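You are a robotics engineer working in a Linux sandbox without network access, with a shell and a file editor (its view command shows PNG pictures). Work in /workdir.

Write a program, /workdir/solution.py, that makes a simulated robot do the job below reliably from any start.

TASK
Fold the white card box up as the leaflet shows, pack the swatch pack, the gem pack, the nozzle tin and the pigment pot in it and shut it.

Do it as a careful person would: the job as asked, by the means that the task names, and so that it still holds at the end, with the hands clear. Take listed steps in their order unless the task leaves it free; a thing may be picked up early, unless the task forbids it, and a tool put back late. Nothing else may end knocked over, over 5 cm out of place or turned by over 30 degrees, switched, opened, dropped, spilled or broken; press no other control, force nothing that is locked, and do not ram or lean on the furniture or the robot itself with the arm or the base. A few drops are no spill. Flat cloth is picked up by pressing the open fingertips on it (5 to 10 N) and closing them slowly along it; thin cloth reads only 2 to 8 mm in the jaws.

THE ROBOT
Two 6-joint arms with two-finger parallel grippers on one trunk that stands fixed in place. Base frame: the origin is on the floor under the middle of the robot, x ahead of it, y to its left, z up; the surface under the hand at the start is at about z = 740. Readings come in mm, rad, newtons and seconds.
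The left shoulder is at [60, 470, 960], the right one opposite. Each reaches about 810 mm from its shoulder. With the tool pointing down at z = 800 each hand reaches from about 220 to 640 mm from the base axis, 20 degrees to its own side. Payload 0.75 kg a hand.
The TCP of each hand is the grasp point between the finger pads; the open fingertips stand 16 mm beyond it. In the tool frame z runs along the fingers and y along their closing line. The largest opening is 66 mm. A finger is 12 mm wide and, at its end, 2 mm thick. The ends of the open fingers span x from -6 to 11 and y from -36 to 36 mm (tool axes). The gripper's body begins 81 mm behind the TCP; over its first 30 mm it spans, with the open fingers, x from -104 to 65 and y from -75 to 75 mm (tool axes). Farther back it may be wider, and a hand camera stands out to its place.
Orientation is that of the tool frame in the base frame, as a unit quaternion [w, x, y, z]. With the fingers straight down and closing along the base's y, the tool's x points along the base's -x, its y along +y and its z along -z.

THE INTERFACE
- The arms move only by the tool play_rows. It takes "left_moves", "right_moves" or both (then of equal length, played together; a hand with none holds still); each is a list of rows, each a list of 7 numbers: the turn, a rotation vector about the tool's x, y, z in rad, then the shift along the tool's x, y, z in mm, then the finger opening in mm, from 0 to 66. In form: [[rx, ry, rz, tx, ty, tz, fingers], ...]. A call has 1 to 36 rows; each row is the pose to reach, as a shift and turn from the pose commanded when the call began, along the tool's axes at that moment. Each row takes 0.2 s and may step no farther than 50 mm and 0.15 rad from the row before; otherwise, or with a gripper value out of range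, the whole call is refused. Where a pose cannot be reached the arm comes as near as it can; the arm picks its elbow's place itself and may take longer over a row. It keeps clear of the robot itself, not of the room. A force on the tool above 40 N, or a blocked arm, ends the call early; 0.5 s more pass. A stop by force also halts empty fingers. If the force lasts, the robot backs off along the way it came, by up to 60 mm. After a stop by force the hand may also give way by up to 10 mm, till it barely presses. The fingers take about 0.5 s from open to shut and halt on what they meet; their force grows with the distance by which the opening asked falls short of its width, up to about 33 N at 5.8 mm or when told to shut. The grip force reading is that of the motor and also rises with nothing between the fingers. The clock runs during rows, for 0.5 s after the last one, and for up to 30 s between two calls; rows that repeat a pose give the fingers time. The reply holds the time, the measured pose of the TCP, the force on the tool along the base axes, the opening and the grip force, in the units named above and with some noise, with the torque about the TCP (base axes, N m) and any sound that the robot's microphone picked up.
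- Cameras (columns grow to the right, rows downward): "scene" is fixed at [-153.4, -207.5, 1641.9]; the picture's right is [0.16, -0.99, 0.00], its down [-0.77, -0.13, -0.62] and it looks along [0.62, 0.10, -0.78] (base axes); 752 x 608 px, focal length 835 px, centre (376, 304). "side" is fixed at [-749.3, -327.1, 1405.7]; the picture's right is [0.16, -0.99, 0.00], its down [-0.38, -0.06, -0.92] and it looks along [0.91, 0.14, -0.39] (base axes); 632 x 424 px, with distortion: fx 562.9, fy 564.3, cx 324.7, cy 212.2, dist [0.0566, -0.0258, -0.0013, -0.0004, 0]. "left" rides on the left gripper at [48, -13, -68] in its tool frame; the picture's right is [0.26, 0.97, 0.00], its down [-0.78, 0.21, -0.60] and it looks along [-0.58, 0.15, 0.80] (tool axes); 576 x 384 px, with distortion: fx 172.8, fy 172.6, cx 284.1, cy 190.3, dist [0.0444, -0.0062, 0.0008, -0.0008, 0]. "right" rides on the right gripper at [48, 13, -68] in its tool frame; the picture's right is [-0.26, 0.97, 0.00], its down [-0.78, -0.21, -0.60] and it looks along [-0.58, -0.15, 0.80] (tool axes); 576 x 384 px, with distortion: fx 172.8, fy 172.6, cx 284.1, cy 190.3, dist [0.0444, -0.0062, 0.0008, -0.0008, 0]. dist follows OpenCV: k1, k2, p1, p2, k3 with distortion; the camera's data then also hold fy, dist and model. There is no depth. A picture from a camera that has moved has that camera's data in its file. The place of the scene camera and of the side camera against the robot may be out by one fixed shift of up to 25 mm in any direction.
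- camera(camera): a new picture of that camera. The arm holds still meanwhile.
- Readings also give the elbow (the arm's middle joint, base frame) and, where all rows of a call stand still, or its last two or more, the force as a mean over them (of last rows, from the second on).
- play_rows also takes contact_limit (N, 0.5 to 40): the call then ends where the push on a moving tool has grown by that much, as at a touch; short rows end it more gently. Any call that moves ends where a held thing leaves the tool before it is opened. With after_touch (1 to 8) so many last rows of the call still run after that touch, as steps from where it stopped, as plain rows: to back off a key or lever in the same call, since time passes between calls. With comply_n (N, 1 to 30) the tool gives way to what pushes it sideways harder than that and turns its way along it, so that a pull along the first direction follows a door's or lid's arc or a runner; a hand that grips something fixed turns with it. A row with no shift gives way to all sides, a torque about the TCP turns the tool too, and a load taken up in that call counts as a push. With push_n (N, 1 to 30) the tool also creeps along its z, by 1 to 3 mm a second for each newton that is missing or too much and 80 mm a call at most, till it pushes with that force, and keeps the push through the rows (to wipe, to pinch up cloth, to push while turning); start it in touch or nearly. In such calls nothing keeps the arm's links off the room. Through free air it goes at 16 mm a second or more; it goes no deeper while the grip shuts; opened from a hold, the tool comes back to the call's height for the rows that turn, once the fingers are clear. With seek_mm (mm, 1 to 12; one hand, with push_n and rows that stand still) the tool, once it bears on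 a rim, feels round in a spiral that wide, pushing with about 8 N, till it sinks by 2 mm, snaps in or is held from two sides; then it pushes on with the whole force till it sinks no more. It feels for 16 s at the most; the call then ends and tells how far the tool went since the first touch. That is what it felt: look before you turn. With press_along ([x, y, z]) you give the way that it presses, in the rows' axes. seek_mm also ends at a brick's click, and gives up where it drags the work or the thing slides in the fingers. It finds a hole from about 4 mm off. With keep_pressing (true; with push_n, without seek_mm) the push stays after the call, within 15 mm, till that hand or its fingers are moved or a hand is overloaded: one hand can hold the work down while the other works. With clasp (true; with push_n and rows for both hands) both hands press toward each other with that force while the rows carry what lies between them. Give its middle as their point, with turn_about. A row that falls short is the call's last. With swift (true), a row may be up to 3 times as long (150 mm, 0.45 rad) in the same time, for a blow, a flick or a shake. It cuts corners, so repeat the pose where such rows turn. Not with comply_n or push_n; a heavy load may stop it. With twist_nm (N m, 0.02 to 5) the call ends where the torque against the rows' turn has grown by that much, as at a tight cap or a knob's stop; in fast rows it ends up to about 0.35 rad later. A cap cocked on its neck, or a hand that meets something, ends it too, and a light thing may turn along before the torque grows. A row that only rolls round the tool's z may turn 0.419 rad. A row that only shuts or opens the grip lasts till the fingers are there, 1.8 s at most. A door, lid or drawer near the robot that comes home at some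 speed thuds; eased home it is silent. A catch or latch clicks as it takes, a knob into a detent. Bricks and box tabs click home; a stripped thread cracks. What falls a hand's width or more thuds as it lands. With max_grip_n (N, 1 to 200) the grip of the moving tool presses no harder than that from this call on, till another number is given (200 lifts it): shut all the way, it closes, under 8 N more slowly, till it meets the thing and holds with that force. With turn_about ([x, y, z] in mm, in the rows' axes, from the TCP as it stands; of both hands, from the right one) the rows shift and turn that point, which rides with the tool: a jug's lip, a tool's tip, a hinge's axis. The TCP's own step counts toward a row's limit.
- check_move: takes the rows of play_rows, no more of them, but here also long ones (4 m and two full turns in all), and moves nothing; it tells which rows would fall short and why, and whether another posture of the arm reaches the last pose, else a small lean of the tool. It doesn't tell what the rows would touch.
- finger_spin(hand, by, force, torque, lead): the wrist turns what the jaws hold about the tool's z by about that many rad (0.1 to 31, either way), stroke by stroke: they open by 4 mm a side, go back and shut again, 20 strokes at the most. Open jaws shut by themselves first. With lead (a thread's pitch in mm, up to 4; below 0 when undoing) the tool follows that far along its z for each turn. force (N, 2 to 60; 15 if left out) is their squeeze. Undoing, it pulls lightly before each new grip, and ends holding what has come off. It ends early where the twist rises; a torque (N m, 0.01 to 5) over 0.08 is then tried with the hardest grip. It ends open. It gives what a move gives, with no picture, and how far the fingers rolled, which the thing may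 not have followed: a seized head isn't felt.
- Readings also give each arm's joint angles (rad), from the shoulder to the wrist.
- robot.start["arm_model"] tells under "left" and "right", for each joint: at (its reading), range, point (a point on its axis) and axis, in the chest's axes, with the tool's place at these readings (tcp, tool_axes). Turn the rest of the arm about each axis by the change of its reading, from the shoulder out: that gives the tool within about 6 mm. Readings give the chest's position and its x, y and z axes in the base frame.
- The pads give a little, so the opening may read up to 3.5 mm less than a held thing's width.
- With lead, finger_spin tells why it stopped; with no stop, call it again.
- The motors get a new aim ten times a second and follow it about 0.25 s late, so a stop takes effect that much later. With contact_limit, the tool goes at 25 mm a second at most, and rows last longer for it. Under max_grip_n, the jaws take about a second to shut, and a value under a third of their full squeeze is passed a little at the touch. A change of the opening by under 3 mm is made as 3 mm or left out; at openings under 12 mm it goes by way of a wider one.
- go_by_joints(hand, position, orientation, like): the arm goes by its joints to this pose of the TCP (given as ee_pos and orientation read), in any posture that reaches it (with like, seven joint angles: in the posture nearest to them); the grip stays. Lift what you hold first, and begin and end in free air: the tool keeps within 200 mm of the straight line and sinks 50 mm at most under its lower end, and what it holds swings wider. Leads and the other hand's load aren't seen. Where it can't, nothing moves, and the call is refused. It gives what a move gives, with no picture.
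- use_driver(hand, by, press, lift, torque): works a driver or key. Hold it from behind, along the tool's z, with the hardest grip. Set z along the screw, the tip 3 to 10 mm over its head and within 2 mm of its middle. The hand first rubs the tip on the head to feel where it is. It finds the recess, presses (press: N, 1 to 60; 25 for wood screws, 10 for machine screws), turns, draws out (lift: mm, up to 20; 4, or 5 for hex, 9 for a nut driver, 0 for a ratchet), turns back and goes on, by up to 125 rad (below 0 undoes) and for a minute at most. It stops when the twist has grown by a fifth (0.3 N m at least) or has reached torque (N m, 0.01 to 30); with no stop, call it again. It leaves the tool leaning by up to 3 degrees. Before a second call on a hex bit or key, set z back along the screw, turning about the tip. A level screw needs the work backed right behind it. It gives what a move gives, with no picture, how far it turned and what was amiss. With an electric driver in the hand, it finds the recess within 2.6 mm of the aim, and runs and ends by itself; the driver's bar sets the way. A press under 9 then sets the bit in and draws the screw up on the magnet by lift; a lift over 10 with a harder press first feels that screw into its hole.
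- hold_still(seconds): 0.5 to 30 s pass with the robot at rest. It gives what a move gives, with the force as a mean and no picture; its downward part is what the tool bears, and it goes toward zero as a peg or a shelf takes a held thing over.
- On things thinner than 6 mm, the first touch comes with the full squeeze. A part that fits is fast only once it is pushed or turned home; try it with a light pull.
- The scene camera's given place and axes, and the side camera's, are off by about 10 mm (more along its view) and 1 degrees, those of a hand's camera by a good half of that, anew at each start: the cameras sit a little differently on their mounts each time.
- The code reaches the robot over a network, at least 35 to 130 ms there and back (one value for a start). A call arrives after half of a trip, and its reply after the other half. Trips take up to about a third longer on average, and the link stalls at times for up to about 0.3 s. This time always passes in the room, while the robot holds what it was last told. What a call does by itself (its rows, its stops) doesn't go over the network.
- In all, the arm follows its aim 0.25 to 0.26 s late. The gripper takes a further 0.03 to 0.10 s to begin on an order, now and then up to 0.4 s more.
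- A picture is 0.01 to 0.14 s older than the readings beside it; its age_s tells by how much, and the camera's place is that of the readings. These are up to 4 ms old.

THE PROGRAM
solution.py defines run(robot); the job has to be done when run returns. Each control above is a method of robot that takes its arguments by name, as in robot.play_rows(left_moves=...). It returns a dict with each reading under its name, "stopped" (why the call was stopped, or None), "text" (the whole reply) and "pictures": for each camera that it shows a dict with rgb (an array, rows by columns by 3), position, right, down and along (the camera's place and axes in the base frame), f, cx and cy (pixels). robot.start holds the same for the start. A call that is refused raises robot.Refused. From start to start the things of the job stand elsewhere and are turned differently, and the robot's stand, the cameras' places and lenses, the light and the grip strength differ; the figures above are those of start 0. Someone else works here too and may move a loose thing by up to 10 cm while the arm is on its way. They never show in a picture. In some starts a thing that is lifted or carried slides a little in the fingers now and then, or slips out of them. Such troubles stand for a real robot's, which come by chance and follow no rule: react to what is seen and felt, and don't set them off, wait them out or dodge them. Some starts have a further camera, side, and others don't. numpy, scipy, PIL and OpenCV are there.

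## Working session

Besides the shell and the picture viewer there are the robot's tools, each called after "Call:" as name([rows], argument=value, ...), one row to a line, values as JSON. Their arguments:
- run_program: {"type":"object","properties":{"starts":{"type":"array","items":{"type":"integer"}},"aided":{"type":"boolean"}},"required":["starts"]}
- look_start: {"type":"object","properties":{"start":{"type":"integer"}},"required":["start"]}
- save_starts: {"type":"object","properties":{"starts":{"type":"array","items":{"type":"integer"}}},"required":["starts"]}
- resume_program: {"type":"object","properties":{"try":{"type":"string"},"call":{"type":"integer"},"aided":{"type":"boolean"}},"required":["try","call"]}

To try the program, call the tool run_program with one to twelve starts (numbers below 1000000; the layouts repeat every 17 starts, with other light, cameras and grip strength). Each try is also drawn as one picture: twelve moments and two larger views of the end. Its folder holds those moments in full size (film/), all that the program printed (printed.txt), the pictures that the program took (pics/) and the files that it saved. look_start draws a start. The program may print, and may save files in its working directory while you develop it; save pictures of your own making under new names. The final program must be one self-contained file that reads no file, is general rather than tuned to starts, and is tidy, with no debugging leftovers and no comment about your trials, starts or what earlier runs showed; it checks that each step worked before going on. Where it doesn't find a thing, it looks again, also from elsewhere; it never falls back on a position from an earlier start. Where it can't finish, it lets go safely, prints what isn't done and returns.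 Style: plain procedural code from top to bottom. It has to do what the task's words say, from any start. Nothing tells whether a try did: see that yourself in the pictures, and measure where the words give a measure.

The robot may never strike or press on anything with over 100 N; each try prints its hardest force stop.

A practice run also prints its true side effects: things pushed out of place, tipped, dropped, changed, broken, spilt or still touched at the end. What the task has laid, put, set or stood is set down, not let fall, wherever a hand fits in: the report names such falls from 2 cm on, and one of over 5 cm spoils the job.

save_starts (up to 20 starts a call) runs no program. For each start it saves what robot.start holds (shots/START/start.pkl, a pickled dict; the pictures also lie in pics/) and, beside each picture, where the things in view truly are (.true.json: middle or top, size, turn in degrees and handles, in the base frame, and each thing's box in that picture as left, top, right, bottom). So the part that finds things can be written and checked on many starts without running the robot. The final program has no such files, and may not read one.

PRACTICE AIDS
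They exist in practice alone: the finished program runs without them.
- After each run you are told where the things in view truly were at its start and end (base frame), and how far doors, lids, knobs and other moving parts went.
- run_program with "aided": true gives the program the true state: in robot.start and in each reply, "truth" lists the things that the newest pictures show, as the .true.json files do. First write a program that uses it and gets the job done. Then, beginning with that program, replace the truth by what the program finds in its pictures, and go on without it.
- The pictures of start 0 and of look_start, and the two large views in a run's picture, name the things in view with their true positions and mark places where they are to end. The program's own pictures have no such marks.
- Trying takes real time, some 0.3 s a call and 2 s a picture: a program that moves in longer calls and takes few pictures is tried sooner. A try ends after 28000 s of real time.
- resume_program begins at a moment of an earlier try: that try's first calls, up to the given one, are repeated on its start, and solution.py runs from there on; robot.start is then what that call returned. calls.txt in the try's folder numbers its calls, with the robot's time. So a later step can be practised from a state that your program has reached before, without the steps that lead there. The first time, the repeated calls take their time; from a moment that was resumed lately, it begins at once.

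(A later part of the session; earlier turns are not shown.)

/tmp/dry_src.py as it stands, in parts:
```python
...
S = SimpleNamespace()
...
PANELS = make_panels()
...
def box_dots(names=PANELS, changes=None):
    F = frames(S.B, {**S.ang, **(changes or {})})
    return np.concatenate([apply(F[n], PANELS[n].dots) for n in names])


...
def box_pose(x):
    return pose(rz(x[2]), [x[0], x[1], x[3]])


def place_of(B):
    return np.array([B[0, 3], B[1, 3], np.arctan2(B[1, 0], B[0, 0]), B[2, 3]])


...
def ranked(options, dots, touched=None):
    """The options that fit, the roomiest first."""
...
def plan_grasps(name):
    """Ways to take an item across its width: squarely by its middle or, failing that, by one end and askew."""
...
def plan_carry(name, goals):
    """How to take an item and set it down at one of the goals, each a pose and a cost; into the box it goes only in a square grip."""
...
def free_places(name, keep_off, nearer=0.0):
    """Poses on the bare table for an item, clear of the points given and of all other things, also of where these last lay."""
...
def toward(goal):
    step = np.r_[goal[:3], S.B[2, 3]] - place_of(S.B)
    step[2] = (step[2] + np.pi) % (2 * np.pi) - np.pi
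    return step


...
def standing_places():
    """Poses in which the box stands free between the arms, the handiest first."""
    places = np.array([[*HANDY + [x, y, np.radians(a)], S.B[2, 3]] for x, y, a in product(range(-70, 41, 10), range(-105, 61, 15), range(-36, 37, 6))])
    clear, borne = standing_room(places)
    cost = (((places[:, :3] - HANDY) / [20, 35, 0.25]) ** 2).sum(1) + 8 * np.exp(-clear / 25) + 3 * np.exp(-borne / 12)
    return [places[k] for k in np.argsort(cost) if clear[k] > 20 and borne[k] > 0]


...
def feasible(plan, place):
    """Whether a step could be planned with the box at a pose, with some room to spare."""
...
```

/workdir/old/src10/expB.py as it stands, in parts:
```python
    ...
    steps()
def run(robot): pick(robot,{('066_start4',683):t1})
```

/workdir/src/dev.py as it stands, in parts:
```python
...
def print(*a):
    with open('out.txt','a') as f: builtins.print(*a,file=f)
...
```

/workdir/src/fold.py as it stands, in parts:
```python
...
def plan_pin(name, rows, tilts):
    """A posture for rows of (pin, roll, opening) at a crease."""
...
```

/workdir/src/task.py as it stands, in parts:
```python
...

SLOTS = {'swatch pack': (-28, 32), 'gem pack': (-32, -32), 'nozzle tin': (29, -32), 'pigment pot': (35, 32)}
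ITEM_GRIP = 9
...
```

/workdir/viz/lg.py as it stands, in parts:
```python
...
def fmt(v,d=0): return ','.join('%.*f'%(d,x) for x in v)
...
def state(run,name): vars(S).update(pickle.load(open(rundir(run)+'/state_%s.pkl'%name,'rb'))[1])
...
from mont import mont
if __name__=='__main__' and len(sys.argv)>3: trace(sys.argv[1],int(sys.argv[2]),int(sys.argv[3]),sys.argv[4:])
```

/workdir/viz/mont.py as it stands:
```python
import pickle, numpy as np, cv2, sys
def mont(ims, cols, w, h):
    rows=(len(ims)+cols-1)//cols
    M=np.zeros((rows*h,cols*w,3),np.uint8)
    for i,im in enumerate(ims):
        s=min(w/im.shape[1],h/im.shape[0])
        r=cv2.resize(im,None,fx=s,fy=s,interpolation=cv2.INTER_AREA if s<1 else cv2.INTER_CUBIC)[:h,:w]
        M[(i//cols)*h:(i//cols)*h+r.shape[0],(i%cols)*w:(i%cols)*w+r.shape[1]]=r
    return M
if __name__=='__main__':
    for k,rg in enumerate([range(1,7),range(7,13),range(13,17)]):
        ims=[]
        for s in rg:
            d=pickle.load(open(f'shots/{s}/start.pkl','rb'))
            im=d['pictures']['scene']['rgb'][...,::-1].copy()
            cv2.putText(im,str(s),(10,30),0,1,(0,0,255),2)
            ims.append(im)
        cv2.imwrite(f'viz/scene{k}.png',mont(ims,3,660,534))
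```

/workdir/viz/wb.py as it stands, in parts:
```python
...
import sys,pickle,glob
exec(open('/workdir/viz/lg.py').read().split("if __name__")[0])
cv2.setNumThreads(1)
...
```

```bash
cd /workdir && cat > /tmp/g174.py <<'EOF'
import sys
exec(open('/workdir/viz/lg.py').read().replace("__name__=='__main__'","False"))
for run in ('091_start123','078_start55','070_start4','068_start4','066_start4'):
    try: state(run,'6')
    except Exception as e: print(run,e); continue
    S.slack=0.0
    if not hasattr(S,'former'): S.former={}
    print(run,'B',place_of(S.B),{n:place_of(T)*[1,1,57.3,1] for n,T in S.items.items()})
    print(' walls',S.walls*[100,100,100,1])
    z=S.B[2,3]
    S.B=box_pose([404,-29,np.radians(85),z])
    for tag,tin,pot in (('174',(570,234),(645,307)),('far',(400,-560),(460,-560))):
        S.items={'gem pack':box_pose([692,161,np.radians(-146),z]),'nozzle tin':box_pose([*tin,0,z]),'pigment pot':box_pose([*pot,0,z])}
        for dx in (0,6,12):
            S.items['gem pack']=box_pose([692+dx,161,np.radians(-146),z])
            g=plan_grasps('gem pack')
            try: o=plan_carry('gem pack',free_places('gem pack',box_dots(),100)); r='ok %s'%fmt(o.goal[:2,3])
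            except Trouble as t: r='FAIL'
            print('  ',tag,dx,len(g),[(o.hand,o.tilt,o.square,fmt(o.margins)) for o in g[:2]],r)
EOF
python3 /tmp/g174.py
```

```text
091_start123 B [399.2 -28.3   1.5 740.1] {'swatch pack': array([ 309.4, -703.1,  136.1,  740.1]), 'gem pack': array([694. , 156.9,  34.3, 740.1]), 'nozzle tin': array([570.4, 225.8,  47. , 740.1]), 'pigment pot': array([648.2, 300.7,  46.7, 740.1])}
 walls [[  70.7   70.7    0.  -766.8]
 [ -70.7  -70.7    0.  -550.3]
 [  70.7  -70.7    0.  -918. ]]
   174 0 22 [('left', 35, False, '13,18,98,22'), ('left', 45, False, '3,7,99,22')] ok 476,134
   174 6 10 [('left', 35, False, '7,18,94,27'), ('left', 40, False, '14,11,99,20')] ok 476,134
   174 12 6 [('left', 40, False, '8,11,99,25'), ('left', 40, False, '8,11,99,25')] ok 476,134
   far 0 22 [('left', 35, False, '13,18,98,82'), ('left', 45, False, '3,7,99,58')] ok 524,158
   far 6 10 [('left', 40, False, '14,11,99,75'), ('left', 35, False, '7,18,94,87')] ok 524,158
   far 12 6 [('left', 40, False, '8,11,99,80'), ('left', 40, False, '8,11,99,80')] ok 524,158
078_start55 B [414.5 -26.2   1.6 738.9] {'swatch pack': array([ 284.1, -678.5,  134.8,  738.9]), 'gem pack': array([689.8, 157.5,  35.9, 738.9]), 'nozzle tin': array([568.4, 227.4,   2.4, 738.9]), 'pigment pot': array([643.6, 297.3,  92.6, 738.9])}
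 walls [[  70.7   70.7    0.  -766.8]
 [ -70.7  -70.7    0.  -557.4]
 [  70.7  -70.7    0.  -896.9]]
   174 0 22 [('left', 35, False, '13,18,98,22'), ('left', 45, False, '3,7,99,22')] ok 476,134
   174 6 10 [('left', 35, False, '7,18,94,27'), ('left', 40, False, '14,11,99,20')] ok 476,134
   174 12 6 [('left', 40, False, '9,11,99,25'), ('left', 40, False, '9,11,99,25')] ok 476,134
   far 0 22 [('left', 35, False, '13,18,98,82'), ('left', 45, False, '3,7,99,58')] ok 524,158
   far 6 10 [('left', 35, False, '7,18,94,87'), ('left', 40, False, '14,11,99,75')] ok 524,158
   far 12 6 [('left', 40, False, '9,11,99,80'), ('left', 40, False, '9,11,99,80')] ok 524,158
070_start4 B [402.1 -24.9   1.6 739.3] {'swatch pack': array([ 310.2, -703.2,  136.7,  739.3]), 'gem pack': array([694.5, 156.6,  35. , 739.3]), 'nozzle tin': array([574. , 225.7,  92.8, 739.3]), 'pigment pot': array([644. , 304.3,  91.7, 739.3])}
 walls [[  70.7   70.7    0.  -766.8]
 [ -70.7  -70.7    0.  -560. ]
 [  70.7  -70.7    0.  -939.3]]
   174 0 22 [('left', 35, False, '12,18,98,22'), ('left', 45, False, '2,7,99,22')] ok 476,134
   174 6 10 [('left', 35, False, '6,18,94,27'), ('left', 40, False, '14,11,99,20')] ok 476,134
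   174 12 6 [('left', 40, False, '8,11,99,25'), ('left', 40, False, '8,11,99,25')] ok 476,134
   far 0 22 [('left', 35, False, '12,18,98,82'), ('left', 45, False, '2,7,99,58')] ok 524,158
   far 6 10 [('left', 40, False, '14,11,99,75'), ('left', 35, False, '6,18,94,87')] ok 524,158
   far 12 6 [('left', 40, False, '8,11,99,80'), ('left', 40, False, '8,11,99,80')] ok 524,158
068_start4 B [419.2 -30.6   1.6 739.6] {'swatch pack': array([ 725.4, -119.1,   31.1,  739.6]), 'gem pack': array([694.6, 156.1,  34.4, 739.6]), 'nozzle tin': array([570.9, 230.9, 136.3, 739.6]), 'pigment pot': array([622.3, 304. , 140.1, 739.6])}
 walls [[  69.5   71.9    0.  -760.9]
 [ -69.5  -71.9    0.  -571. ]
 [  71.9  -69.5    0.  -911.3]]
   174 0 22 [('left', 35, False, '13,18,98,22'), ('left', 45, False, '2,7,99,22')] ok 476,134
   174 6 10 [('left', 35, False, '6,18,94,27'), ('left', 40, False, '14,11,99,20')] ok 476,134
   174 12 6 [('left', 40, False, '8,11,99,25'), ('left', 40, False, '8,11,99,25')] ok 476,134
   far 0 22 [('left', 35, False, '13,18,98,82'), ('left', 45, False, '2,7,99,58')] ok 524,158
   far 6 10 [('left', 40, False, '14,11,99,75'), ('left', 35, False, '6,18,94,87')] ok 524,158
   far 12 6 [('left', 40, False, '8,11,99,80'), ('left', 40, False, '8,11,99,80')] ok 524,158
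066_start4 B [419.  -30.8   1.6 739.6] {'swatch pack': array([ 645.3, -151.7,   28.5,  739.6]), 'gem pack': array([694.6, 156.1,  34.4, 739.6]), 'nozzle tin': array([570.9, 230.9, 136.3, 739.6]), 'pigment pot': array([622.3, 304. , 140.1, 739.6])}
 walls [[  69.5   71.9    0.  -760.9]
 [ -69.5  -71.9    0.  -571. ]
 [  71.9  -69.5    0.  -911.3]]
   174 0 22 [('left', 35, False, '13,18,98,22'), ('left', 45, False, '2,7,99,22')] ok 476,134
   174 6 10 [('left', 35, False, '6,18,94,27'), ('left', 40, False, '14,11,99,20')] ok 476,134
   174 12 6 [('left', 40, False, '8,11,99,25'), ('left', 40, False, '8,11,99,25')] ok 476,134
   far 0 22 [('left', 35, False, '13,18,98,82'), ('left', 45, False, '2,7,99,58')] ok 524,158
   far 6 10 [('left', 40, False, '14,11,99,75'), ('left', 35, False, '6,18,94,87')] ok 524,158
   far 12 6 [('left', 40, False, '8,11,99,80'), ('left', 40, False, '8,11,99,80')] ok 524,158
```

```bash
cd /workdir && cat src/expA.py mk.sh && sed -n 1,102p src/dev.py | cut -c1-220 && ./mk.sh src/expA.py
```

```text
def run(robot): harness(robot,steps)
#!/bin/bash
cd /workdir; cat src/{kin,ctl,box,vis,see,find,plan,look,task,fold,job}.py ${1:+src/dev.py} $1 > solution.py; python3 -m py_compile solution.py

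import pickle, os, time, traceback, builtins
def print(*a):
    with open('out.txt','a') as f: builtins.print(*a,file=f)
np.set_printoptions(precision=1, suppress=True, linewidth=200)
LOG=[]
SHORT={'right side':'S+','left side':'S-','right front ear':'F+','left front ear':'F-','right back ear':'B+','left back ear':'B-','front wall':'fw','wall top':'top','inner wall':'in','back wall':'bw','lid':'lid','right l
def fmt(v,d=0): return ','.join('%.*f'%(d,x) for x in v)
def pl(x): return fmt(np.array(x[:3])*[1,1,57.3])
class Spy:
    def __init__(s,robot,n=0): s.r=robot; s.start=robot.start; s.Refused=robot.Refused; s.n=n; s.truth={}; s.fresh={}; s.see(robot.start)
    def see(s,r):
        for t in r.get('truth') or []: k=t['name'].replace('white card box ',''); s.truth[k]=s.fresh[k]=t
    def __getattr__(s,k):
        def f(**kw):
            s.n+=1
            try: r=getattr(s.r,k)(**kw)
            except s.Refused as e: print('   ## refused',s.n,k,str(e)[:150]); raise
            for a in r:
                if 'out of reach' in a or not any(w in a for w in ('left','right','chest','clock','stopped','text','pictures','truth','taken','head pan','stops so far')): print('   ##',s.n,a,str(r[a])[:90])
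            if r.get('stopped') and ('held thing' not in r['stopped'] or S.held): print('   ##',s.n,r['stopped'][:90])
            if k=='camera': s.see(r)
            LOG.append(dict(n=s.n,call=k,kw=kw if k=='camera' else None,r={a:b for a,b in r.items() if a not in('pictures','text')},arm={h:dict(vars(a)) for h,a in S.arm.items()},B=S.B,ang=dict(S.ang),items=dict(S.items)
            return r
        return f
def mark(name):
    wait(0.5); pickle.dump((S.robot.n,{k:v for k,v in vars(S).items() if k!='robot'}),open('state_%s.pkl'%name,'wb')); pickle.dump(LOG,open('log.pkl','wb'))
    open('state_%s.key'%name,'w').write('%.1f %s'%(S.reading['clock'],S.reading['left_ee_pos']))
    print('== %s call %d t %.0f'%(name,S.robot.n,S.reading['clock']))
def restore(robot,path):
    n,d=pickle.load(open(path,'rb')); vars(S).update(d); S.robot=Spy(robot,n)
def box_err():
    b=S.robot.truth.get('white card box')
    if not b: return ''
    d=place_of(S.B)-[*b['centre'][:2],np.radians(b['yaw']-90),740]; d[2]=(d[2]+np.pi)%(2*np.pi)-np.pi
    return 'err '+fmt(d[:3]*[1,1,57.3])+(' TILT %d'%b['tilt'] if b['tilt']>1 else '')
def peek(tag='',cams=('scene',)):
    S.robot.fresh={}
    for c in cams: S.robot.camera(camera=c)
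    t=S.robot.fresh; b=t.get('white card box')
    print('  [%d] %s:'%(S.robot.n,tag),b and fmt([*b['centre'],(b['yaw']-90)%360,b['tilt']]),' '.join('%s=%d'%(s,t[k]['now']) for k,s in SHORT.items() if k in t and abs(t[k]['now'])>1))
def ang(cam,*names):
    S.robot.fresh={}; S.robot.camera(camera=cam); t=S.robot.fresh; b=t.get('white card box')
    return ' '.join('%s=%.1f'%(s,t[k]['now']) for k,s in SHORT.items() if k in t and s in names)+(' box %d %d %d %d'%(*b['centre'],(b['yaw']-90)%360) if b else '')
def tell(h,tag=''):
    Bi=inv(S.B); a=apply(Bi@where(h),TIP); print('   ',S.robot.n,tag,h[0],fmt(a),'miss',fmt(a-apply(Bi@aimed(h),TIP),1),'F',fmt(Bi[:3,:3]@S.reading[h+'_wrist_force']),'w%.0f f%.0f'%(S.reading[h+'_grip_width'],S.reading[h
def item_errs():
    t=S.robot.truth
    return ' '.join('%s %s'%(k[:3],fmt(T[:2,3]-t[k]['centre'][:2])+(':%d'%((np.degrees(place_of(T)[2])-t[k]['yaw']+90)%180-90) if 'pack' in k else '')) for k,T in S.items.items() if k in t)
def hook(name,after=None,before=None):
    f=globals()[name]
    def g(*a,**k):
        if before: before(*a,**k)
        r=f(*a,**k)
        if after: after(r,*a,**k)
        return r
    globals()[name]=g
SHOWN={}
def after_look(pics,ranges=None,*a,**k):
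    t=S.robot.fresh; out=[]
    for n,s in SHORT.items():
        v=t[n]['now'] if n in t else np.nan
        if n in (ranges or {}) or abs(S.ang[n]-v)>4 or abs(v-SHOWN.get(n,0))>3: out.append('%s=%.0f/%.0f'%(s,S.ang[n],v)); SHOWN[n]=v
    print('    look[%d] n%d %s %s %s'%(S.robot.n,len(pics),pl(place_of(S.B)),box_err(),' '.join(out)))
def before_look(ranges=None,*a,**k): S.robot.fresh={}; S.ranges=ranges or {}
hook('look',after_look,before_look)
def said(n): return lambda *a,**k: print('  [%d] %s %s'%(S.robot.n,n,' '.join(SHORT.get(x,str(x)) for x in a if isinstance(x,(str,int)))))
for n in 'nip_up lay_over fold_ear raise_front lock_front raise_lid shut_lid press_lid press_wall carry_item slide_leg seek_item overview'.split(): hook(n,None,said(n))
hook('keep_views',lambda r,fits: print('    views',' '.join('%s%d/%d'%(f.hand[0],f.agree,f.count) for f in fits),'| res',fmt(r,1),box_err(),'z%.1f'%S.B[2,3]))
hook('survey',lambda *a: print('    items',item_errs(),'| leaflet',fmt(S.leaflet[10]),'walls',len(S.walls)))
hook('hover_over',lambda o,name,p: print('    hover',o.hand[0],item_errs().partition(name[:3])[2].split(' ')[1:2],'to',fmt(o.goal[:3,3])))
def steps(last=99):
    for k,(what,step) in list(enumerate(STEPS))[S.first:last]:
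        step(); mark(str(k+1))
    if last>=len(STEPS):
        for h in SIDE: park(h)
def harness(robot,body,src=None):
    import glob
    if robot.start['clock']>0:
        d='/workdir/runs/%s/log.pkl'%src[0]; L=pickle.load(open(d,'rb')); i=[e['n'] for e in L].index(src[1])
        states=[(pickle.load(open(f,'rb')),f) for f in glob.glob(d[:-7]+'state_[0-9].pkl')]
        (n,st),f=max([s for s in states if s[0][0]<=src[1]],key=lambda s:s[0][0])
        S.former={}; vars(S).update(st); S.first=int(f[-5]); S.robot=Spy(robot,src[1])
        if n<src[1]:
            e,nx=L[i],L[min(i+1,len(L)-1)]
            assert e['call'] in('camera','hold_still')
            S.arm={h:SimpleNamespace(**a) for h,a in e['arm'].items()}
            S.B,S.ang,S.items,S.fast=nx['B'],dict(nx['ang']),dict(nx['items']),set(nx['fast']); S.packed=set(nx.get('packed',S.packed))
            note(next(x['r'] for x in L[i::-1] if 'left_ee_pos' in x['r']))
        for a in S.arm.values(): a.gain=getattr(a,'gain',np.float32(1))
        pickle.dump((src[1],{k:v for k,v in vars(S).items() if k!='robot'}),open('state_%d.pkl'%S.first,'wb'))
        print('from',src,'step',S.first+1)
    else: begin(Spy(robot)); S.first=0
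    try: body()
    except Exception as e:
        print('FAIL',repr(e)[:200],' < '.join('%s:%d'%(f.name,f.lineno) for f in traceback.extract_tb(e.__traceback__)[::-1] if f.name not in('g','f','<lambda>'))[:400]); mark('fail')
    pickle.dump(LOG,open('log.pkl','wb')); builtins.print(open('out.txt').read()[-60:])
def pick(robot,cases):
    def gap(src):
        e=[e for e in pickle.load(open('/workdir/runs/%s/log.pkl'%src[0],'rb')) if e['n']<=src[1] and 'clock' in e['r']][-1]
        return abs(e['r']['clock']-robot.start['clock'])
    src=min(cases,key=gap); harness(robot,cases[src],src)
```

Call:
run_program(starts=[174])

```text
start 174: the program ran to its end; ended at 548 s after 287 calls; force stops 0; side effects: none; picture: runs/106_start174/film.png
truly, at the start (base frame, mm): white card box middle [304.0, -179.0, 741.0], turned 167.0 degrees; swatch pack middle [544.0, -46.0, 750.0], turned -107.0 degrees; white card box inside top [304.0, -181.0, 743.0], turned 167.0 degrees; gem pack middle [692.0, 161.0, 750.0], turned -146.0 degrees; nozzle tin middle [382.0, 65.0, 750.0], turned -130.0 degrees; pigment pot middle [536.0, 91.0, 751.0], turned 39.0 degrees; white card box inner wall middle [341.0, -21.0, 741.0], turned to -0.0 degrees (shut 90.0, open 0.0); white card box wall top middle [334.0, -49.0, 741.0], turned to -0.0 degrees (shut 90.0, open 0.0); white card box front wall middle [327.0, -79.0, 741.0], turned to -0.0 degrees (shut 90.0, open 0.0); white card box left side middle [414.0, -204.0, 741.0], turned to -0.0 degrees (shut 90.0, open 0.0); white card box left front ear middle [437.0, -105.0, 741.0], turned to -0.0 degrees (shut 90.0, open 0.0); white card box left back ear middle [391.0, -304.0, 741.0], turned to 0.0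 degrees (shut 90.0, open 0.0); white card box back wall middle [281.0, -280.0, 741.0], turned to -0.0 degrees (shut 90.0, open 0.0); white card box right front ear middle [217.0, -54.0, 741.0], turned to -0.0 degrees (shut 90.0, open 0.0); white card box right side middle [194.0, -154.0, 741.0], turned to 0.0 degrees (shut 90.0, open 0.0); white card box left lid wing middle [358.0, -401.0, 741.0], turned to 0.0 degrees (shut 90.0, open 0.0)
truly, at the end (base frame, mm): white card box middle [403.0, -22.0, 741.0], turned -176.0 degrees; swatch pack middle [312.0, -703.0, 750.0], turned -44.0 degrees; white card box inside top [403.0, -24.0, 743.0], turned -176.0 degrees; gem pack middle [692.0, 161.0, 750.0], turned -146.0 degrees; nozzle tin middle [570.0, 235.0, 750.0], turned -20.0 degrees; pigment pot middle [621.0, 305.0, 751.0], turned 67.0 degrees; white card box right back ear middle [321.0, -131.0, 768.0], turned to -2.6 degrees (shut 90.0, open 0.0); white card box right side middle [314.0, -29.0, 768.0], turned to 83.7 degrees (shut 90.0, open 0.0); white card box back wall middle [411.0, -125.0, 741.0], turned to -0.0 degrees (shut 90.0, open 0.0); white card box right front ear middle [305.0, 74.0, 768.0], turned to -2.6 degrees (shut 90.0, open 0.0); white card box lid middle [418.0, -223.0, 741.0], turned to 0.0 degrees (shut 90.0, open 0.0); white card box left back ear middle [524.0, -116.0, 742.0], turned to 0.1 degrees (shut 90.0, open 0.0); white card box right lid wing middle [317.0, -234.0, 742.0], turned to 0.0 degrees (shut 90.0, open 0.0); white card box left side middle [516.0, -13.0, 742.0], turned to 0.1 degrees (shut 90.0, open 0.0); white card box front wall middle [396.0, 81.0, 741.0], turned to -0.0 degrees (shut 90.0, open 0.0); white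 card box left lid wing middle [521.0, -218.0, 742.0], turned to 0.0 degrees (shut 90.0, open 0.0)
truly, parts that move: white card box inner wall turns from 90 (shut) to 0 (open) degrees: -0 at the start, -0 to -0 on the way, -0 at the end; white card box wall top turns from 90 (shut) to 0 (open) degrees: -0 at the start, -0 to 0.1 on the way, 0.1 at the end; white card box front wall turns from 90 (shut) to 0 (open) degrees: -0 at the start, -0 to -0 on the way, -0 at the end; white card box left side turns from 90 (shut) to 0 (open) degrees: -0 at the start, -0 to 0.1 on the way, 0.1 at the end; white card box left front ear turns from 90 (shut) to 0 (open) degrees: -0 at the start, -0 to -0 on the way, 0 at the end; white card box left back ear turns from 90 (shut) to 0 (open) degrees: 0 at the start, 0 to 0.1 on the way, 0.1 at the end; white card box back wall turns from 90 (shut) to 0 (open) degrees: -0 at the start, -0 to 0.1 on the way, -0 at the end; white card box right front ear turns from 90 (shut) to 0 (open) degrees: -0 at the start, -17 to 0.1 on the way, -2.6 at the end
des:1983 < steps:2122 < harness:2142
== fail call 287 t 548
```

```bash
cd /workdir && ./mk.sh && cmp solution.py old/solution_105.py && cat runs/106_start174/out.txt | cut -c1-260
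```

```text
  [2] overview 
    views l45/48 l96/100 l0/24 r263/286 r314/346 r68/68 | res 0.2,0.5,0.5  z740.0
    views l154/203 l152/195 l160/216 r127/216 r327/407 r167/239 | res 0.8,0.8,1.3,0.5,0.9,0.7,1.4,1.3,0.6  z739.5
    items  | leaflet 504,-422,739 walls 3
== 1 call 31 t 69
  [31] slide_leg 
  [31] carry_item swatch pack
    hover r [] to 308,-706,739
  [50] carry_item nozzle tin
    hover l [] to 572,230,739
  [66] carry_item pigment pot
    hover l [] to 620,302,739
    look[112] n3 395,-30,84  
  [112] slide_leg 
    look[134] n1 410,-10,91  
    views l225/228 l154/201 l252/319 l193/234 r287/351 r156/261 r169/308 r265/330 | res 0.6,1.0,1.9,0.6,0.9,1.2,1.2,1.3,0.6,1.0,0.9,1.1,0.9,0.9,1.0,1.3  z739.6
== 2 call 154 t 344
  [154] nip_up S+ 3
    look[183] n2 415,-11,91  S+=61/nan
  [183] lay_over S+ 155
    look[198] n2 419,-10,91  S+=80/nan
  [198] lay_over S+ 160
    look[216] n2 428,-6,91  S+=84/nan
  [216] nip_up S- 3
  [216] slide_leg 
    look[229] n1 405,-26,94  
Trying again: no posture fits to fold the left side
    look[236] n2 405,-25,94  S-=-1/nan
  [236] nip_up S- 3
Trying again: no posture fits to fold the left side
    look[241] n2 405,-25,94  S-=-1/nan
  [241] nip_up S- 3
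Trying again: no posture fits to fold the left side
    look[246] n2 405,-25,94  S-=-1/nan
  [246] nip_up S- 3
Trying again: no posture fits to fold the left side
    look[251] n2 405,-26,94  S-=-1/nan
  [251] nip_up S- 3
Trying again: no posture fits to fold the left side
    look[256] n2 405,-25,94  S-=-1/nan
  [256] nip_up S- 3
Trying again: no posture fits to fold the left side
    look[261] n2 405,-25,94  S-=-1/nan
  [261] nip_up S- 3
Trying again: no posture fits to fold the left side
    look[266] n2 405,-25,94  S-=-1/nan
  [266] nip_up S- 3
Trying again: no posture fits to fold the left side
    look[271] n2 405,-25,94  S-=-1/nan
  [271] nip_up S- 3
Trying again: no posture fits to fold the left side
    look[276] n2 405,-25,94  S-=-1/nan
  [276] nip_up S- 3
Trying again: no posture fits to fold the left side
    look[281] n2 405,-25,94  S-=-1/nan
  [281] nip_up S- 3
Trying again: no posture fits to fold the left side
    look[286] n2 405,-25,94  S-=-1/nan
FAIL Stuck('the left side does not stay up') persist:1518 < stand_up:1612 < fold_sides:1983 < steps:2122 < harness:2142
== fail call 287 t 548
```

```bash
cd /workdir && cat > /tmp/g174.py <<'EOF'
import sys
exec(open('/workdir/viz/lg.py').read().replace("__name__=='__main__'","False"))
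for run,st in (('106_start174','fail'),('091_start123','2'),('078_start55','2')):
    state(run,st)
    print(run,'B',place_of(S.B),{n:place_of(T)*[1,1,57.3,1] for n,T in S.items.items()})
    print(' table',S.table*[100,100,100,1]); print(' walls',S.walls*[100,100,100,1]); print(' leaflet',S.leaflet.min(0),S.leaflet.max(0))
    print(' off',{h:np.degrees(a.off) for h,a in S.arm.items()})
EOF
python3 /tmp/g174.py; sed -n 1,140p src/fold.py
```

```text
106_start174 B [405.4 -24.9   1.6 739.6] {'swatch pack': array([ 326. , -695.7,  100.3,  739.6]), 'gem pack': array([693.5, 156.8,  33.6, 739.6]), 'nozzle tin': array([572. , 229.8,  90.4, 739.6]), 'pigment pot': array([625.4, 301.2,  49.5, 739.6])}
 table [[  70.7   70.7    0.  -731.1]
 [ -70.7   70.7    0.   190.9]
 [ -70.7  -70.7    0.  -530.4]
 [  70.7  -70.7    0.  -898. ]]
 walls [[  70.7   70.7    0.  -761.1]
 [ -70.7  -70.7    0.  -560.4]
 [  70.7  -70.7    0.  -928. ]]
 leaflet [ 348.2 -715.2  739.5] [ 797.2 -266.2 1007.8]
 off {'left': array([-0.2,  0.4, -0.4,  0.9, -0.5,  4.8]), 'right': array([-0.8,  0.2,  0.1,  0.6,  0.5, -3.4])}
091_start123 B [410.9 -25.7   1.6 740.1] {'swatch pack': array([ 308. , -706. ,  136.4,  740.1]), 'gem pack': array([693.4, 157.1,  34.8, 740.1]), 'nozzle tin': array([569.3, 225.8,   1.1, 740.1]), 'pigment pot': array([646.9, 299.5,   0.8, 740.1])}
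 table [[  70.7   70.7    0.  -736.8]
 [ -70.7   70.7    0.   196.6]
 [ -70.7  -70.7    0.  -520.3]
 [  70.7  -70.7    0.  -888. ]]
 walls [[  70.7   70.7    0.  -766.8]
 [ -70.7  -70.7    0.  -550.3]
 [  70.7  -70.7    0.  -918. ]]
 leaflet [ 348.2 -715.2  740.1] [ 797.2 -266.2 1008.5]
 off {'left': array([-0.2,  0.2, -0.1,  0.9, -0.6,  4.6]), 'right': array([-0.7,  0.1,  0.1,  0.6,  0.5, -3.5])}
078_start55 B [413.3 -27.2   1.6 738.9] {'swatch pack': array([ 284. , -682. ,  136.6,  739.6]), 'gem pack': array([691.4, 157.1,  37.3, 739.6]), 'nozzle tin': array([566.9, 225.9,  94.9, 739.6]), 'pigment pot': array([644. , 302. , 164. , 739.6])}
 table [[  70.7   70.7    0.  -736.8]
 [ -70.7   70.7    0.   196.6]
 [ -70.7  -70.7    0.  -527.4]
 [  70.7  -70.7    0.  -866.9]]
 walls [[  70.7   70.7    0.  -766.8]
 [ -70.7  -70.7    0.  -557.4]
 [  70.7  -70.7    0.  -896.9]]
 leaflet [ 348.2 -715.2  739.6] [ 797.2 -266.2 1008. ]
 off {'left': array([-0.2,  0.4, -0.4,  1. , -0.5,  4.7]), 'right': array([-0.8,  0.2,  0.2,  0.7,  0.4, -3.4])}

# ---------------------------------------------------------------- folding

TILTS = (-40, -30, -20, -10, 0, 10, 20, 30, 40)
FRONT = ('front wall', 'wall top', 'inner wall')
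SIDES = ('right side', 'left side')
WINGS = ('right lid wing', 'left lid wing')
EARS = ('right front ear', 'left front ear', 'right back ear', 'left back ear')
SHUT = {'back wall': 88.0, 'lid': 92.0, 'lid flap': 87.0}
PIN = 22
OVER_WALL = [64, 0, 52.5]   # with its tip here, a leaning finger rests its back on the front wall, clear of the seams
ROLL = {21: (-11, 99, 55, 66), 45: (-26, 88, 50, 59), 68: (-34, 73, 37, 53), 88: (-33, 59, 26, 46), 100: (-28, 49, 15, 38),
        115: (-27, 40, 8, 36), 130: (-25, 30, 4, 32), 150: (-18, 20, 0, 23), 170: (-11, 14, 0, 14)}


def pinned(F, way, pin, roll, width):
    """The tool pose with the inner fingertip on the card, `pin` mm inside of a crease, and the hand rolled inward."""
    tilt, flip, w = way
    return F @ on_tip(stance(tilt, -roll, flip), [-pin, w, CARD / 2 - 1], -flip * width / 2)


def plan_pin(name, rows, tilts):
    """A posture for rows of (pin, roll, opening) at a crease."""
    F, rim, options = crease_frame(name), PANELS[name].rim, []
    span = rim[rim[:, 0] > PANELS[name].length - 4, 1].max()
    for way in product(tilts, (1, -1), span * np.linspace(-0.8, 0.8, 7)):
        poses = [shift(UP) @ pinned(F, way, *row) for row in rows]
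        widths = [row[2] for row in rows[:1] + rows]
        options += [option(h, [shift(70 * UP) @ poses[0]] + poses, widths, abs(way[0]) / 40 + abs(way[2]) / span / 4, way=way) for h in SIDE]
    level = [n for n in family([name]) if n == name or S.ang[n] < 45]
    return best(options, np.concatenate([raised_dots(without=level), room_dots()]), 'fold the ' + name)


def pin_down(name, rows, tilts, force=PIN):
    """Press the inner fingertip down by a crease; gives the hand and its pose for any (pin, roll, opening)."""
    o = fitted(lambda: plan_pin(name, rows, tilts))
    F = crease_frame(name)
    park(OTHER[o.hand])
    press(o, force)
    return o.hand, lambda *row: pinned(F, o.way, *row)


def nip_up(name, passes, top=46):
    """Raise a panel with one hand: one fingertip pins the crease, the other finger nips the edge, and the hand rolls."""
    length, flat = PANELS[name].length, S.ang[name] < 12
    wide = min(length + 12, 66)
    h, at = pin_down(name, [(6, -3, wide), (3, top / 2, length), (3, top, length - 12)], (-12, -6, 0, 6, 12), 1 if flat else PIN)
    if flat:
        move(h, at(8, -3, length + 5), 2, length + 5, max_grip_n=200)
        lean(h, -PIN * UP)
    for again in range(passes):
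        move(h, at(3, 0 if again else -3, length * np.cos(np.radians(S.ang[name]))), 4, 0, max_grip_n=11)
        lean(h, -PIN * UP)
        if flat and not again:
            move(h, at(3, 1, length), 0.5)
        width = S.reading[h + '_grip_width']
        move(h, [at(3, top * k / 3, max(width - 2, 10)) for k in (1, 2, 3)], 5)
        wait(2)
        if flat and not again and S.reading[h + '_grip_width'] < length / 2:
            raise Trouble('the jaws have lost the edge of the ' + name)
        S.ang[name] = 0.55 * (S.ang[name] + top)
        S.arm[h].push = -12 * UP
        move(h, [at(3, top * 2 / 3, (width + wide) / 2), at(3, top / 3, wide), at(3, 0, wide)], 7, [(width + wide) / 2, wide, wide])
    lift_off(h)


def lay_over(name, top):
    """Pin the card well inside of a raised panel and close the jaws, which lays the panel over toward the angle `top`."""
    length = PANELS[name].length
    pin = min(60 - length * np.cos(np.radians(S.ang[name])), length + 5)
    roll = np.interp(top, [90, 130], [6, 26 + 9 * (pin < 40)])
    r = np.radians(roll)
    a = min(np.radians(top), np.pi / 2 + r + np.arcsin(min(pin * np.cos(r) / length, 1)))
    end = (1.5 + pin * np.sin(a) - 1.5 * np.cos(a)) / np.sin(a - r)
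    rows = [(pin, 0, 66), (pin, roll / 2, max(59, end)), (pin, roll, max(47, end)), (pin, roll, (max(47, end) + end) / 2), (pin, roll, end)]
    h, at = pin_down(name, rows, TILTS)
    move(h, [at(*row) for row in rows[1:]], 3, [row[2] - 1.5 for row in rows[1:]], max_grip_n=200 if top > 100 else 7)
    wait(3)
    lean(h, -8 * UP)
    move(h, [at(*row) for row in rows[-2::-1]], 5, [row[2] for row in rows[-2::-1]])
    S.ang[name] = max(0.58 * np.degrees(a), S.ang[name])
    lift_off(h)


def stand_up(name, least, top):
    """Work a panel till it stays at the angle `least` or more, laying it over a little farther each time."""
    tops = iter(range(top, 360, 5))

    def work():
        if S.ang[name] < 53:
            nip_up(name, 3 if S.ang[name] < 20 else 2 if S.ang[name] < 38 else 1)
        else:
            lay_over(name, next(tops))
    persist(lambda: S.ang[name] >= least, work, {name: (0, 102)}, 'the %s does not stay up' % name, 11)


def plan_held(names, options, shapes, what):
    """How one hand may take panels through a row of shapes while the other holds the base down."""
    swept = [raised_dots(a) for a in shapes]
    workers = ranked(options, [np.concatenate([raised_dots(a, without=names), room_dots()]) for a in shapes], swept)
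    spots = BASE_SPOTS * bool(workers)
    around = np.unique(np.concatenate(swept + [room_dots()]).round(), axis=0)
    return best_pair(workers, ranked(holds(spots, (60, 26), frames(S.B, S.ang)[names[0]][:3, 3]), around), what)


def hold_for(worker, holder):
    """Put the holding hand down on the base and bring the working hand to its start."""
    park(worker.hand)
    press(holder, 21)
    travel(worker.hand, worker.T[0], worker.width[0])
    arrive(worker, 3)
    return worker.hand, worker


def plan_ear(name):
    F = crease_frame(name)
    out, inward = F[:3, 0], unit(F[:3, 2] * [1, 1, 0])
    G = pose(np.array([-inward, np.cross(UP, -inward), UP]).T, apply(F, [0, -27 * np.sign(F[2, 1]), 0]) + 7 * UP)
    sense = np.sign(out @ G[:3, 1])
    steps = np.r_[S.ang[name], S.ang[name], np.linspace(S.ang[name], 164, 9)]
    a = np.radians(steps)
    clear = np.r_[40, 22, 3 + 5 * np.abs(np.sin(a[2:]))]
    ahead, inside = 42 * np.cos(a) + clear * np.sin(a), 42 * np.sin(a) - clear * np.cos(a)
    path = list(zip(-inside, sense * ahead, np.r_[70, np.zeros(len(steps) - 1)], np.interp(steps, [90, 160], [0, -12])))
    options = [option(h, [G @ pose(stance(-sense * tilt, slant + more, flip), p) @ shift(-TIP - [0, flip * 23, 0]) for *p, more in path],
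                      46, abs(tilt - 25) / 40 + abs(slant - 5) / 30)
               for h, tilt, slant, flip in product(SIDE, (15, 20, 25, 30, 35), (0, 5, 10), (1, -1))]
    return plan_held([name, PANELS[name].parent], options, [{name: a} for a in steps], 'fold the ' + name)


def fold_ear(name):
    """Swing an ear in with the pad of one finger, low down so that the side wall stays upright."""
    h, o = hold_for(*fitted(lambda: plan_ear(name)))
    move(h, o.T[1:], 5)
    wait(3)
    move(h, o.T[9:4:-1], 8)
    S.ang[name] = 85
    S.ang[PANELS[name].parent] = min(S.ang[PANELS[name].parent], 80)
    lift_off(h)
    lift_off(OTHER[h])
```

```bash
cd /workdir && cat > /tmp/g174.py <<'EOF'
import sys
exec(open('/workdir/viz/lg.py').read().replace("__name__=='__main__'","False"))
state('106_start174','fail')
name='left side'; length=PANELS[name].length; wide=min(length+12,66); top=46
rows=[(6, -3, wide), (3, top / 2, length), (3, top, length - 12)]; tilts=(-12,-6,0,6,12)
_best=best
def best(options,dots,what,check=bool):
    ranked(options,dots)
    if SHOW:
        for o in sorted(options,key=lambda o:o.score)[:3]+sorted(options,key=lambda o:-o.margins[0])[:3]: print('   ',o.hand,o.way,o.margins,o.score)
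    return _best(options,dots,what,check)
plan=lambda: plan_pin(name,rows,tilts)
SHOW=1
try: print(plan().hand)
except Trouble as t: print(t)
SHOW=0
places=standing_places(); print(len(places))
for k in range(30):
    if not places: break
    f=feasible(plan,places[0]); print(k,fmt(places[0][:3]*[1,1,57.3]),f, toward(places[0])[:3]*[1,1,57.3])
    if f: break
    places = [x for x in places if np.linalg.norm((x - places[0])[:3] / [14, 20, 0.13]) > 1]
EOF
python3 /tmp/g174.py
```

```text
    right (12, -1, np.float64(-58.559999999999995)) [ -3. -99. -99. -99.] 500.4528039388563
    left (-6, 1, np.float64(58.559999999999995)) [-32.3 -99.  -99.  -99. ] 529.6893222884192
    right (0, -1, np.float64(-58.559999999999995)) [-33.1 -99.  -99.  -99. ] 530.2755625328816
    right (12, -1, np.float64(-58.559999999999995)) [ -3. -99. -99. -99.] 500.4528039388563
    left (-6, 1, np.float64(58.559999999999995)) [-32.3 -99.  -99.  -99. ] 529.6893222884192
    right (0, -1, np.float64(-58.559999999999995)) [-33.1 -99.  -99.  -99. ] 530.2755625328816
no posture fits to fold the left side
863
0 412,-10,92 False [ 6.6 14.9 -2.2]
1 402,-25,92 True [-3.4 -0.1 -2.2]
```

```bash
cd /workdir && cat > /tmp/g174.py <<'EOF'
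import sys
exec(open('/workdir/viz/lg.py').read().replace("__name__=='__main__'","False"))
state('091_start123','6'); ang,fast=dict(S.ang),set(S.fast)
state('106_start174','fail'); S.ang,S.fast=ang,fast
print('former',S.former)
z=S.B[2,3]
for B in ([404,-29,85],[406,-32,85],[406,-25,85],[409,-25,88]):
  for tin in ((570,230),(570,222),(564,226)):
    S.B=box_pose([*B[:2],np.radians(B[2]),z])
    S.items={'gem pack':box_pose([693.5,157,np.radians(34),z]),'nozzle tin':box_pose([*tin,0,z]),'pigment pot':box_pose([645,302,0,z])}
    goals=free_places('gem pack',box_dots(),100)
    spots=sorted({(fmt(T[:2,3]),round(c,1)) for T,c in goals},key=lambda s:s[1])
    try: o=plan_carry('gem pack',goals); r='ok %s %s'%(fmt(o.goal[:2,3]),o.margins)
    except Trouble as t: r='FAIL'
    print(B,tin,r,len(spots),[s for s in spots if float(s[0].split(',')[1])>-100])
EOF
python3 /tmp/g174.py
```

```text
former {}
[404, -29, 85] (570, 230) ok 476,134 [62.1 18.3 99.  26.9] 50 [('500,158', np.float64(2.6)), ('476,134', np.float64(2.6)), ('500,134', np.float64(2.7)), ('524,158', np.float64(2.9)), ('524,134', np.float64(2.9)), ('548,134', np.float64(3.1)), ('572,134', np.float64(3.4)), ('548,110', np.float64(3.6)), ('572,110', np.float64(3.7)), ('596,158', np.float64(4.0)), ('596,134', np.float64(4.0)), ('596,110', np.float64(4.6)), ('620,158', np.float64(4.7)), ('572,86', np.float64(4.8)), ('620,134', np.float64(5.0)), ('644,206', np.float64(5.0)), ('644,182', np.float64(5.2)), ('596,86', np.float64(5.4)), ('644,158', np.float64(5.5)), ('668,206', np.float64(5.6)), ('620,110', np.float64(5.6)), ('668,230', np.float64(5.6)), ('668,182', np.float64(6.0)), ('644,134', np.float64(6.0)), ('572,62', np.float64(6.0))]
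[404, -29, 85] (570, 222) ok 500,158 [62.8 18.3 99.  34.1] 50 [('500,158', np.float64(2.6)), ('476,134', np.float64(2.6)), ('500,134', np.float64(2.7)), ('524,134', np.float64(2.9)), ('548,134', np.float64(3.2)), ('524,158', np.float64(3.2)), ('572,134', np.float64(3.5)), ('548,110', np.float64(3.6)), ('572,110', np.float64(3.7)), ('596,134', np.float64(4.2)), ('596,110', np.float64(4.6)), ('572,86', np.float64(4.8)), ('620,158', np.float64(4.9)), ('644,206', np.float64(5.1)), ('620,134', np.float64(5.1)), ('644,182', np.float64(5.3)), ('596,86', np.float64(5.4)), ('644,158', np.float64(5.6)), ('668,206', np.float64(5.6)), ('620,110', np.float64(5.6)), ('668,230', np.float64(5.6)), ('668,182', np.float64(6.0)), ('644,134', np.float64(6.0)), ('572,62', np.float64(6.0)), ('620,86', np.float64(6.3))]
[404, -29, 85] (564, 226) ok 500,158 [62.8 18.3 99.  31.1] 50 [('500,158', np.float64(2.6)), ('476,134', np.float64(2.6)), ('500,134', np.float64(2.7)), ('524,134', np.float64(2.9)), ('548,134', np.float64(3.2)), ('524,158', np.float64(3.2)), ('572,134', np.float64(3.4)), ('548,110', np.float64(3.6)), ('572,110', np.float64(3.7)), ('596,134', np.float64(4.1)), ('644,230', np.float64(4.6)), ('596,110', np.float64(4.6)), ('620,158', np.float64(4.7)), ('644,206', np.float64(4.8)), ('572,86', np.float64(4.8)), ('620,134', np.float64(5.0)), ('644,182', np.float64(5.1)), ('596,86', np.float64(5.4)), ('668,206', np.float64(5.5)), ('644,158', np.float64(5.5)), ('620,110', np.float64(5.6)), ('668,230', np.float64(5.6)), ('668,182', np.float64(5.9)), ('644,134', np.float64(6.0)), ('572,62', np.float64(6.0))]
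[406, -32, 85] (570, 230) ok 476,134 [62.1 18.3 99.  26.9] 50 [('500,158', np.float64(2.6)), ('476,134', np.float64(2.6)), ('500,134', np.float64(2.7)), ('524,134', np.float64(2.8)), ('524,158', np.float64(2.9)), ('548,134', np.float64(3.1)), ('572,134', np.float64(3.4)), ('548,110', np.float64(3.6)), ('572,110', np.float64(3.7)), ('596,158', np.float64(4.0)), ('596,134', np.float64(4.0)), ('596,110', np.float64(4.6)), ('620,158', np.float64(4.7)), ('572,86', np.float64(4.8)), ('620,134', np.float64(5.0)), ('644,206', np.float64(5.0)), ('644,182', np.float64(5.2)), ('596,86', np.float64(5.4)), ('644,158', np.float64(5.5)), ('668,206', np.float64(5.6)), ('620,110', np.float64(5.6)), ('668,230', np.float64(5.6)), ('668,182', np.float64(6.0)), ('644,134', np.float64(6.0)), ('572,62', np.float64(6.0))]
[406, -32, 85] (570, 222) ok 500,158 [62.8 18.3 99.  34.1] 50 [('500,158', np.float64(2.6)), ('476,134', np.float64(2.6)), ('500,134', np.float64(2.7)), ('524,134', np.float64(2.8)), ('548,134', np.float64(3.2)), ('524,158', np.float64(3.2)), ('572,134', np.float64(3.5)), ('548,110', np.float64(3.6)), ('572,110', np.float64(3.7)), ('596,134', np.float64(4.2)), ('596,110', np.float64(4.6)), ('572,86', np.float64(4.8)), ('620,158', np.float64(4.9)), ('644,206', np.float64(5.1)), ('620,134', np.float64(5.1)), ('644,182', np.float64(5.3)), ('596,86', np.float64(5.4)), ('644,158', np.float64(5.6)), ('668,206', np.float64(5.6)), ('620,110', np.float64(5.6)), ('668,230', np.float64(5.6)), ('668,182', np.float64(6.0)), ('644,134', np.float64(6.0)), ('572,62', np.float64(6.0)), ('620,86', np.float64(6.3))]
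[406, -32, 85] (564, 226) ok 500,158 [62.8 18.3 99.  31.1] 50 [('500,158', np.float64(2.6)), ('476,134', np.float64(2.6)), ('500,134', np.float64(2.7)), ('524,134', np.float64(2.8)), ('548,134', np.float64(3.2)), ('524,158', np.float64(3.2)), ('572,134', np.float64(3.4)), ('548,110', np.float64(3.6)), ('572,110', np.float64(3.7)), ('596,134', np.float64(4.1)), ('644,230', np.float64(4.6)), ('596,110', np.float64(4.6)), ('620,158', np.float64(4.7)), ('644,206', np.float64(4.8)), ('572,86', np.float64(4.8)), ('620,134', np.float64(5.0)), ('644,182', np.float64(5.1)), ('596,86', np.float64(5.4)), ('668,206', np.float64(5.5)), ('644,158', np.float64(5.5)), ('620,110', np.float64(5.6)), ('668,230', np.float64(5.6)), ('668,182', np.float64(5.9)), ('644,134', np.float64(6.0)), ('572,62', np.float64(6.0))]
[406, -25, 85] (570, 230) ok 500,158 [62.8 18.3 99.  29.4] 50 [('500,158', np.float64(2.6)), ('476,134', np.float64(2.7)), ('500,134', np.float64(2.8)), ('524,158', np.float64(2.9)), ('524,134', np.float64(3.0)), ('548,134', np.float64(3.1)), ('572,134', np.float64(3.4)), ('548,110', np.float64(3.7)), ('572,110', np.float64(3.8)), ('596,158', np.float64(4.0)), ('596,134', np.float64(4.0)), ('596,110', np.float64(4.6)), ('620,158', np.float64(4.7)), ('572,86', np.float64(4.9)), ('620,134', np.float64(5.0)), ('644,206', np.float64(5.0)), ('644,182', np.float64(5.2)), ('596,86', np.float64(5.5)), ('644,158', np.float64(5.5)), ('668,206', np.float64(5.6)), ('620,110', np.float64(5.6)), ('668,230', np.float64(5.6)), ('668,182', np.float64(6.0)), ('644,134', np.float64(6.0)), ('620,86', np.float64(6.3))]
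[406, -25, 85] (570, 222) ok 500,158 [62.8 18.3 99.  34.1] 50 [('500,158', np.float64(2.6)), ('476,134', np.float64(2.7)), ('500,134', np.float64(2.8)), ('524,134', np.float64(3.0)), ('548,134', np.float64(3.2)), ('524,158', np.float64(3.2)), ('572,134', np.float64(3.5)), ('548,110', np.float64(3.7)), ('572,110', np.float64(3.8)), ('596,134', np.float64(4.2)), ('596,110', np.float64(4.6)), ('620,158', np.float64(4.9)), ('572,86', np.float64(4.9)), ('644,206', np.float64(5.1)), ('620,134', np.float64(5.1)), ('644,182', np.float64(5.3)), ('596,86', np.float64(5.5)), ('644,158', np.float64(5.6)), ('668,206', np.float64(5.6)), ('620,110', np.float64(5.6)), ('668,230', np.float64(5.6)), ('668,182', np.float64(6.0)), ('644,134', np.float64(6.0)), ('620,86', np.float64(6.3)), ('596,62', np.float64(6.4))]
[406, -25, 85] (564, 226) ok 500,158 [62.8 18.3 99.  31.1] 50 [('500,158', np.float64(2.6)), ('476,134', np.float64(2.7)), ('500,134', np.float64(2.8)), ('524,134', np.float64(3.0)), ('548,134', np.float64(3.2)), ('524,158', np.float64(3.2)), ('572,134', np.float64(3.4)), ('548,110', np.float64(3.7)), ('572,110', np.float64(3.8)), ('596,134', np.float64(4.1)), ('644,230', np.float64(4.6)), ('596,110', np.float64(4.6)), ('620,158', np.float64(4.7)), ('644,206', np.float64(4.8)), ('572,86', np.float64(4.9)), ('620,134', np.float64(5.0)), ('644,182', np.float64(5.1)), ('668,206', np.float64(5.5)), ('596,86', np.float64(5.5)), ('644,158', np.float64(5.5)), ('620,110', np.float64(5.6)), ('668,230', np.float64(5.6)), ('668,182', np.float64(5.9)), ('644,134', np.float64(6.0)), ('620,86', np.float64(6.3))]
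[409, -25, 88] (570, 230) ok 500,158 [62.8 18.3 99.  29.4] 50 [('500,158', np.float64(2.6)), ('476,134', np.float64(2.8)), ('524,158', np.float64(2.9)), ('500,134', np.float64(3.0)), ('524,134', np.float64(3.1)), ('548,134', np.float64(3.1)), ('572,134', np.float64(3.4)), ('572,110', np.float64(3.8)), ('548,110', np.float64(3.9)), ('596,158', np.float64(4.0)), ('596,134', np.float64(4.0)), ('596,110', np.float64(4.6)), ('620,158', np.float64(4.7)), ('572,86', np.float64(5.0)), ('620,134', np.float64(5.0)), ('644,206', np.float64(5.0)), ('644,182', np.float64(5.2)), ('596,86', np.float64(5.5)), ('644,158', np.float64(5.5)), ('668,206', np.float64(5.6)), ('620,110', np.float64(5.6)), ('668,230', np.float64(5.6)), ('668,182', np.float64(6.0)), ('644,134', np.float64(6.0)), ('620,86', np.float64(6.3))]
[409, -25, 88] (570, 222) ok 500,158 [62.8 18.3 99.  34.1] 50 [('500,158', np.float64(2.6)), ('476,134', np.float64(2.8)), ('500,134', np.float64(3.0)), ('524,134', np.float64(3.1)), ('548,134', np.float64(3.2)), ('524,158', np.float64(3.2)), ('572,134', np.float64(3.5)), ('572,110', np.float64(3.8)), ('548,110', np.float64(3.9)), ('596,134', np.float64(4.2)), ('596,110', np.float64(4.6)), ('620,158', np.float64(4.9)), ('572,86', np.float64(5.0)), ('644,206', np.float64(5.1)), ('620,134', np.float64(5.1)), ('644,182', np.float64(5.3)), ('596,86', np.float64(5.5)), ('644,158', np.float64(5.6)), ('668,206', np.float64(5.6)), ('620,110', np.float64(5.6)), ('668,230', np.float64(5.6)), ('668,182', np.float64(6.0)), ('644,134', np.float64(6.0)), ('620,86', np.float64(6.3)), ('596,62', np.float64(6.4))]
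[409, -25, 88] (564, 226) ok 500,158 [62.8 18.3 99.  31.1] 50 [('500,158', np.float64(2.6)), ('476,134', np.float64(2.8)), ('500,134', np.float64(3.0)), ('524,134', np.float64(3.1)), ('548,134', np.float64(3.2)), ('524,158', np.float64(3.2)), ('572,134', np.float64(3.4)), ('572,110', np.float64(3.8)), ('548,110', np.float64(3.9)), ('596,134', np.float64(4.1)), ('644,230', np.float64(4.6)), ('596,110', np.float64(4.6)), ('620,158', np.float64(4.7)), ('644,206', np.float64(4.8)), ('572,86', np.float64(5.0)), ('620,134', np.float64(5.0)), ('644,182', np.float64(5.1)), ('668,206', np.float64(5.5)), ('596,86', np.float64(5.5)), ('644,158', np.float64(5.5)), ('620,110', np.float64(5.6)), ('668,230', np.float64(5.6)), ('668,182', np.float64(5.9)), ('644,134', np.float64(6.0)), ('620,86', np.float64(6.3))]
```

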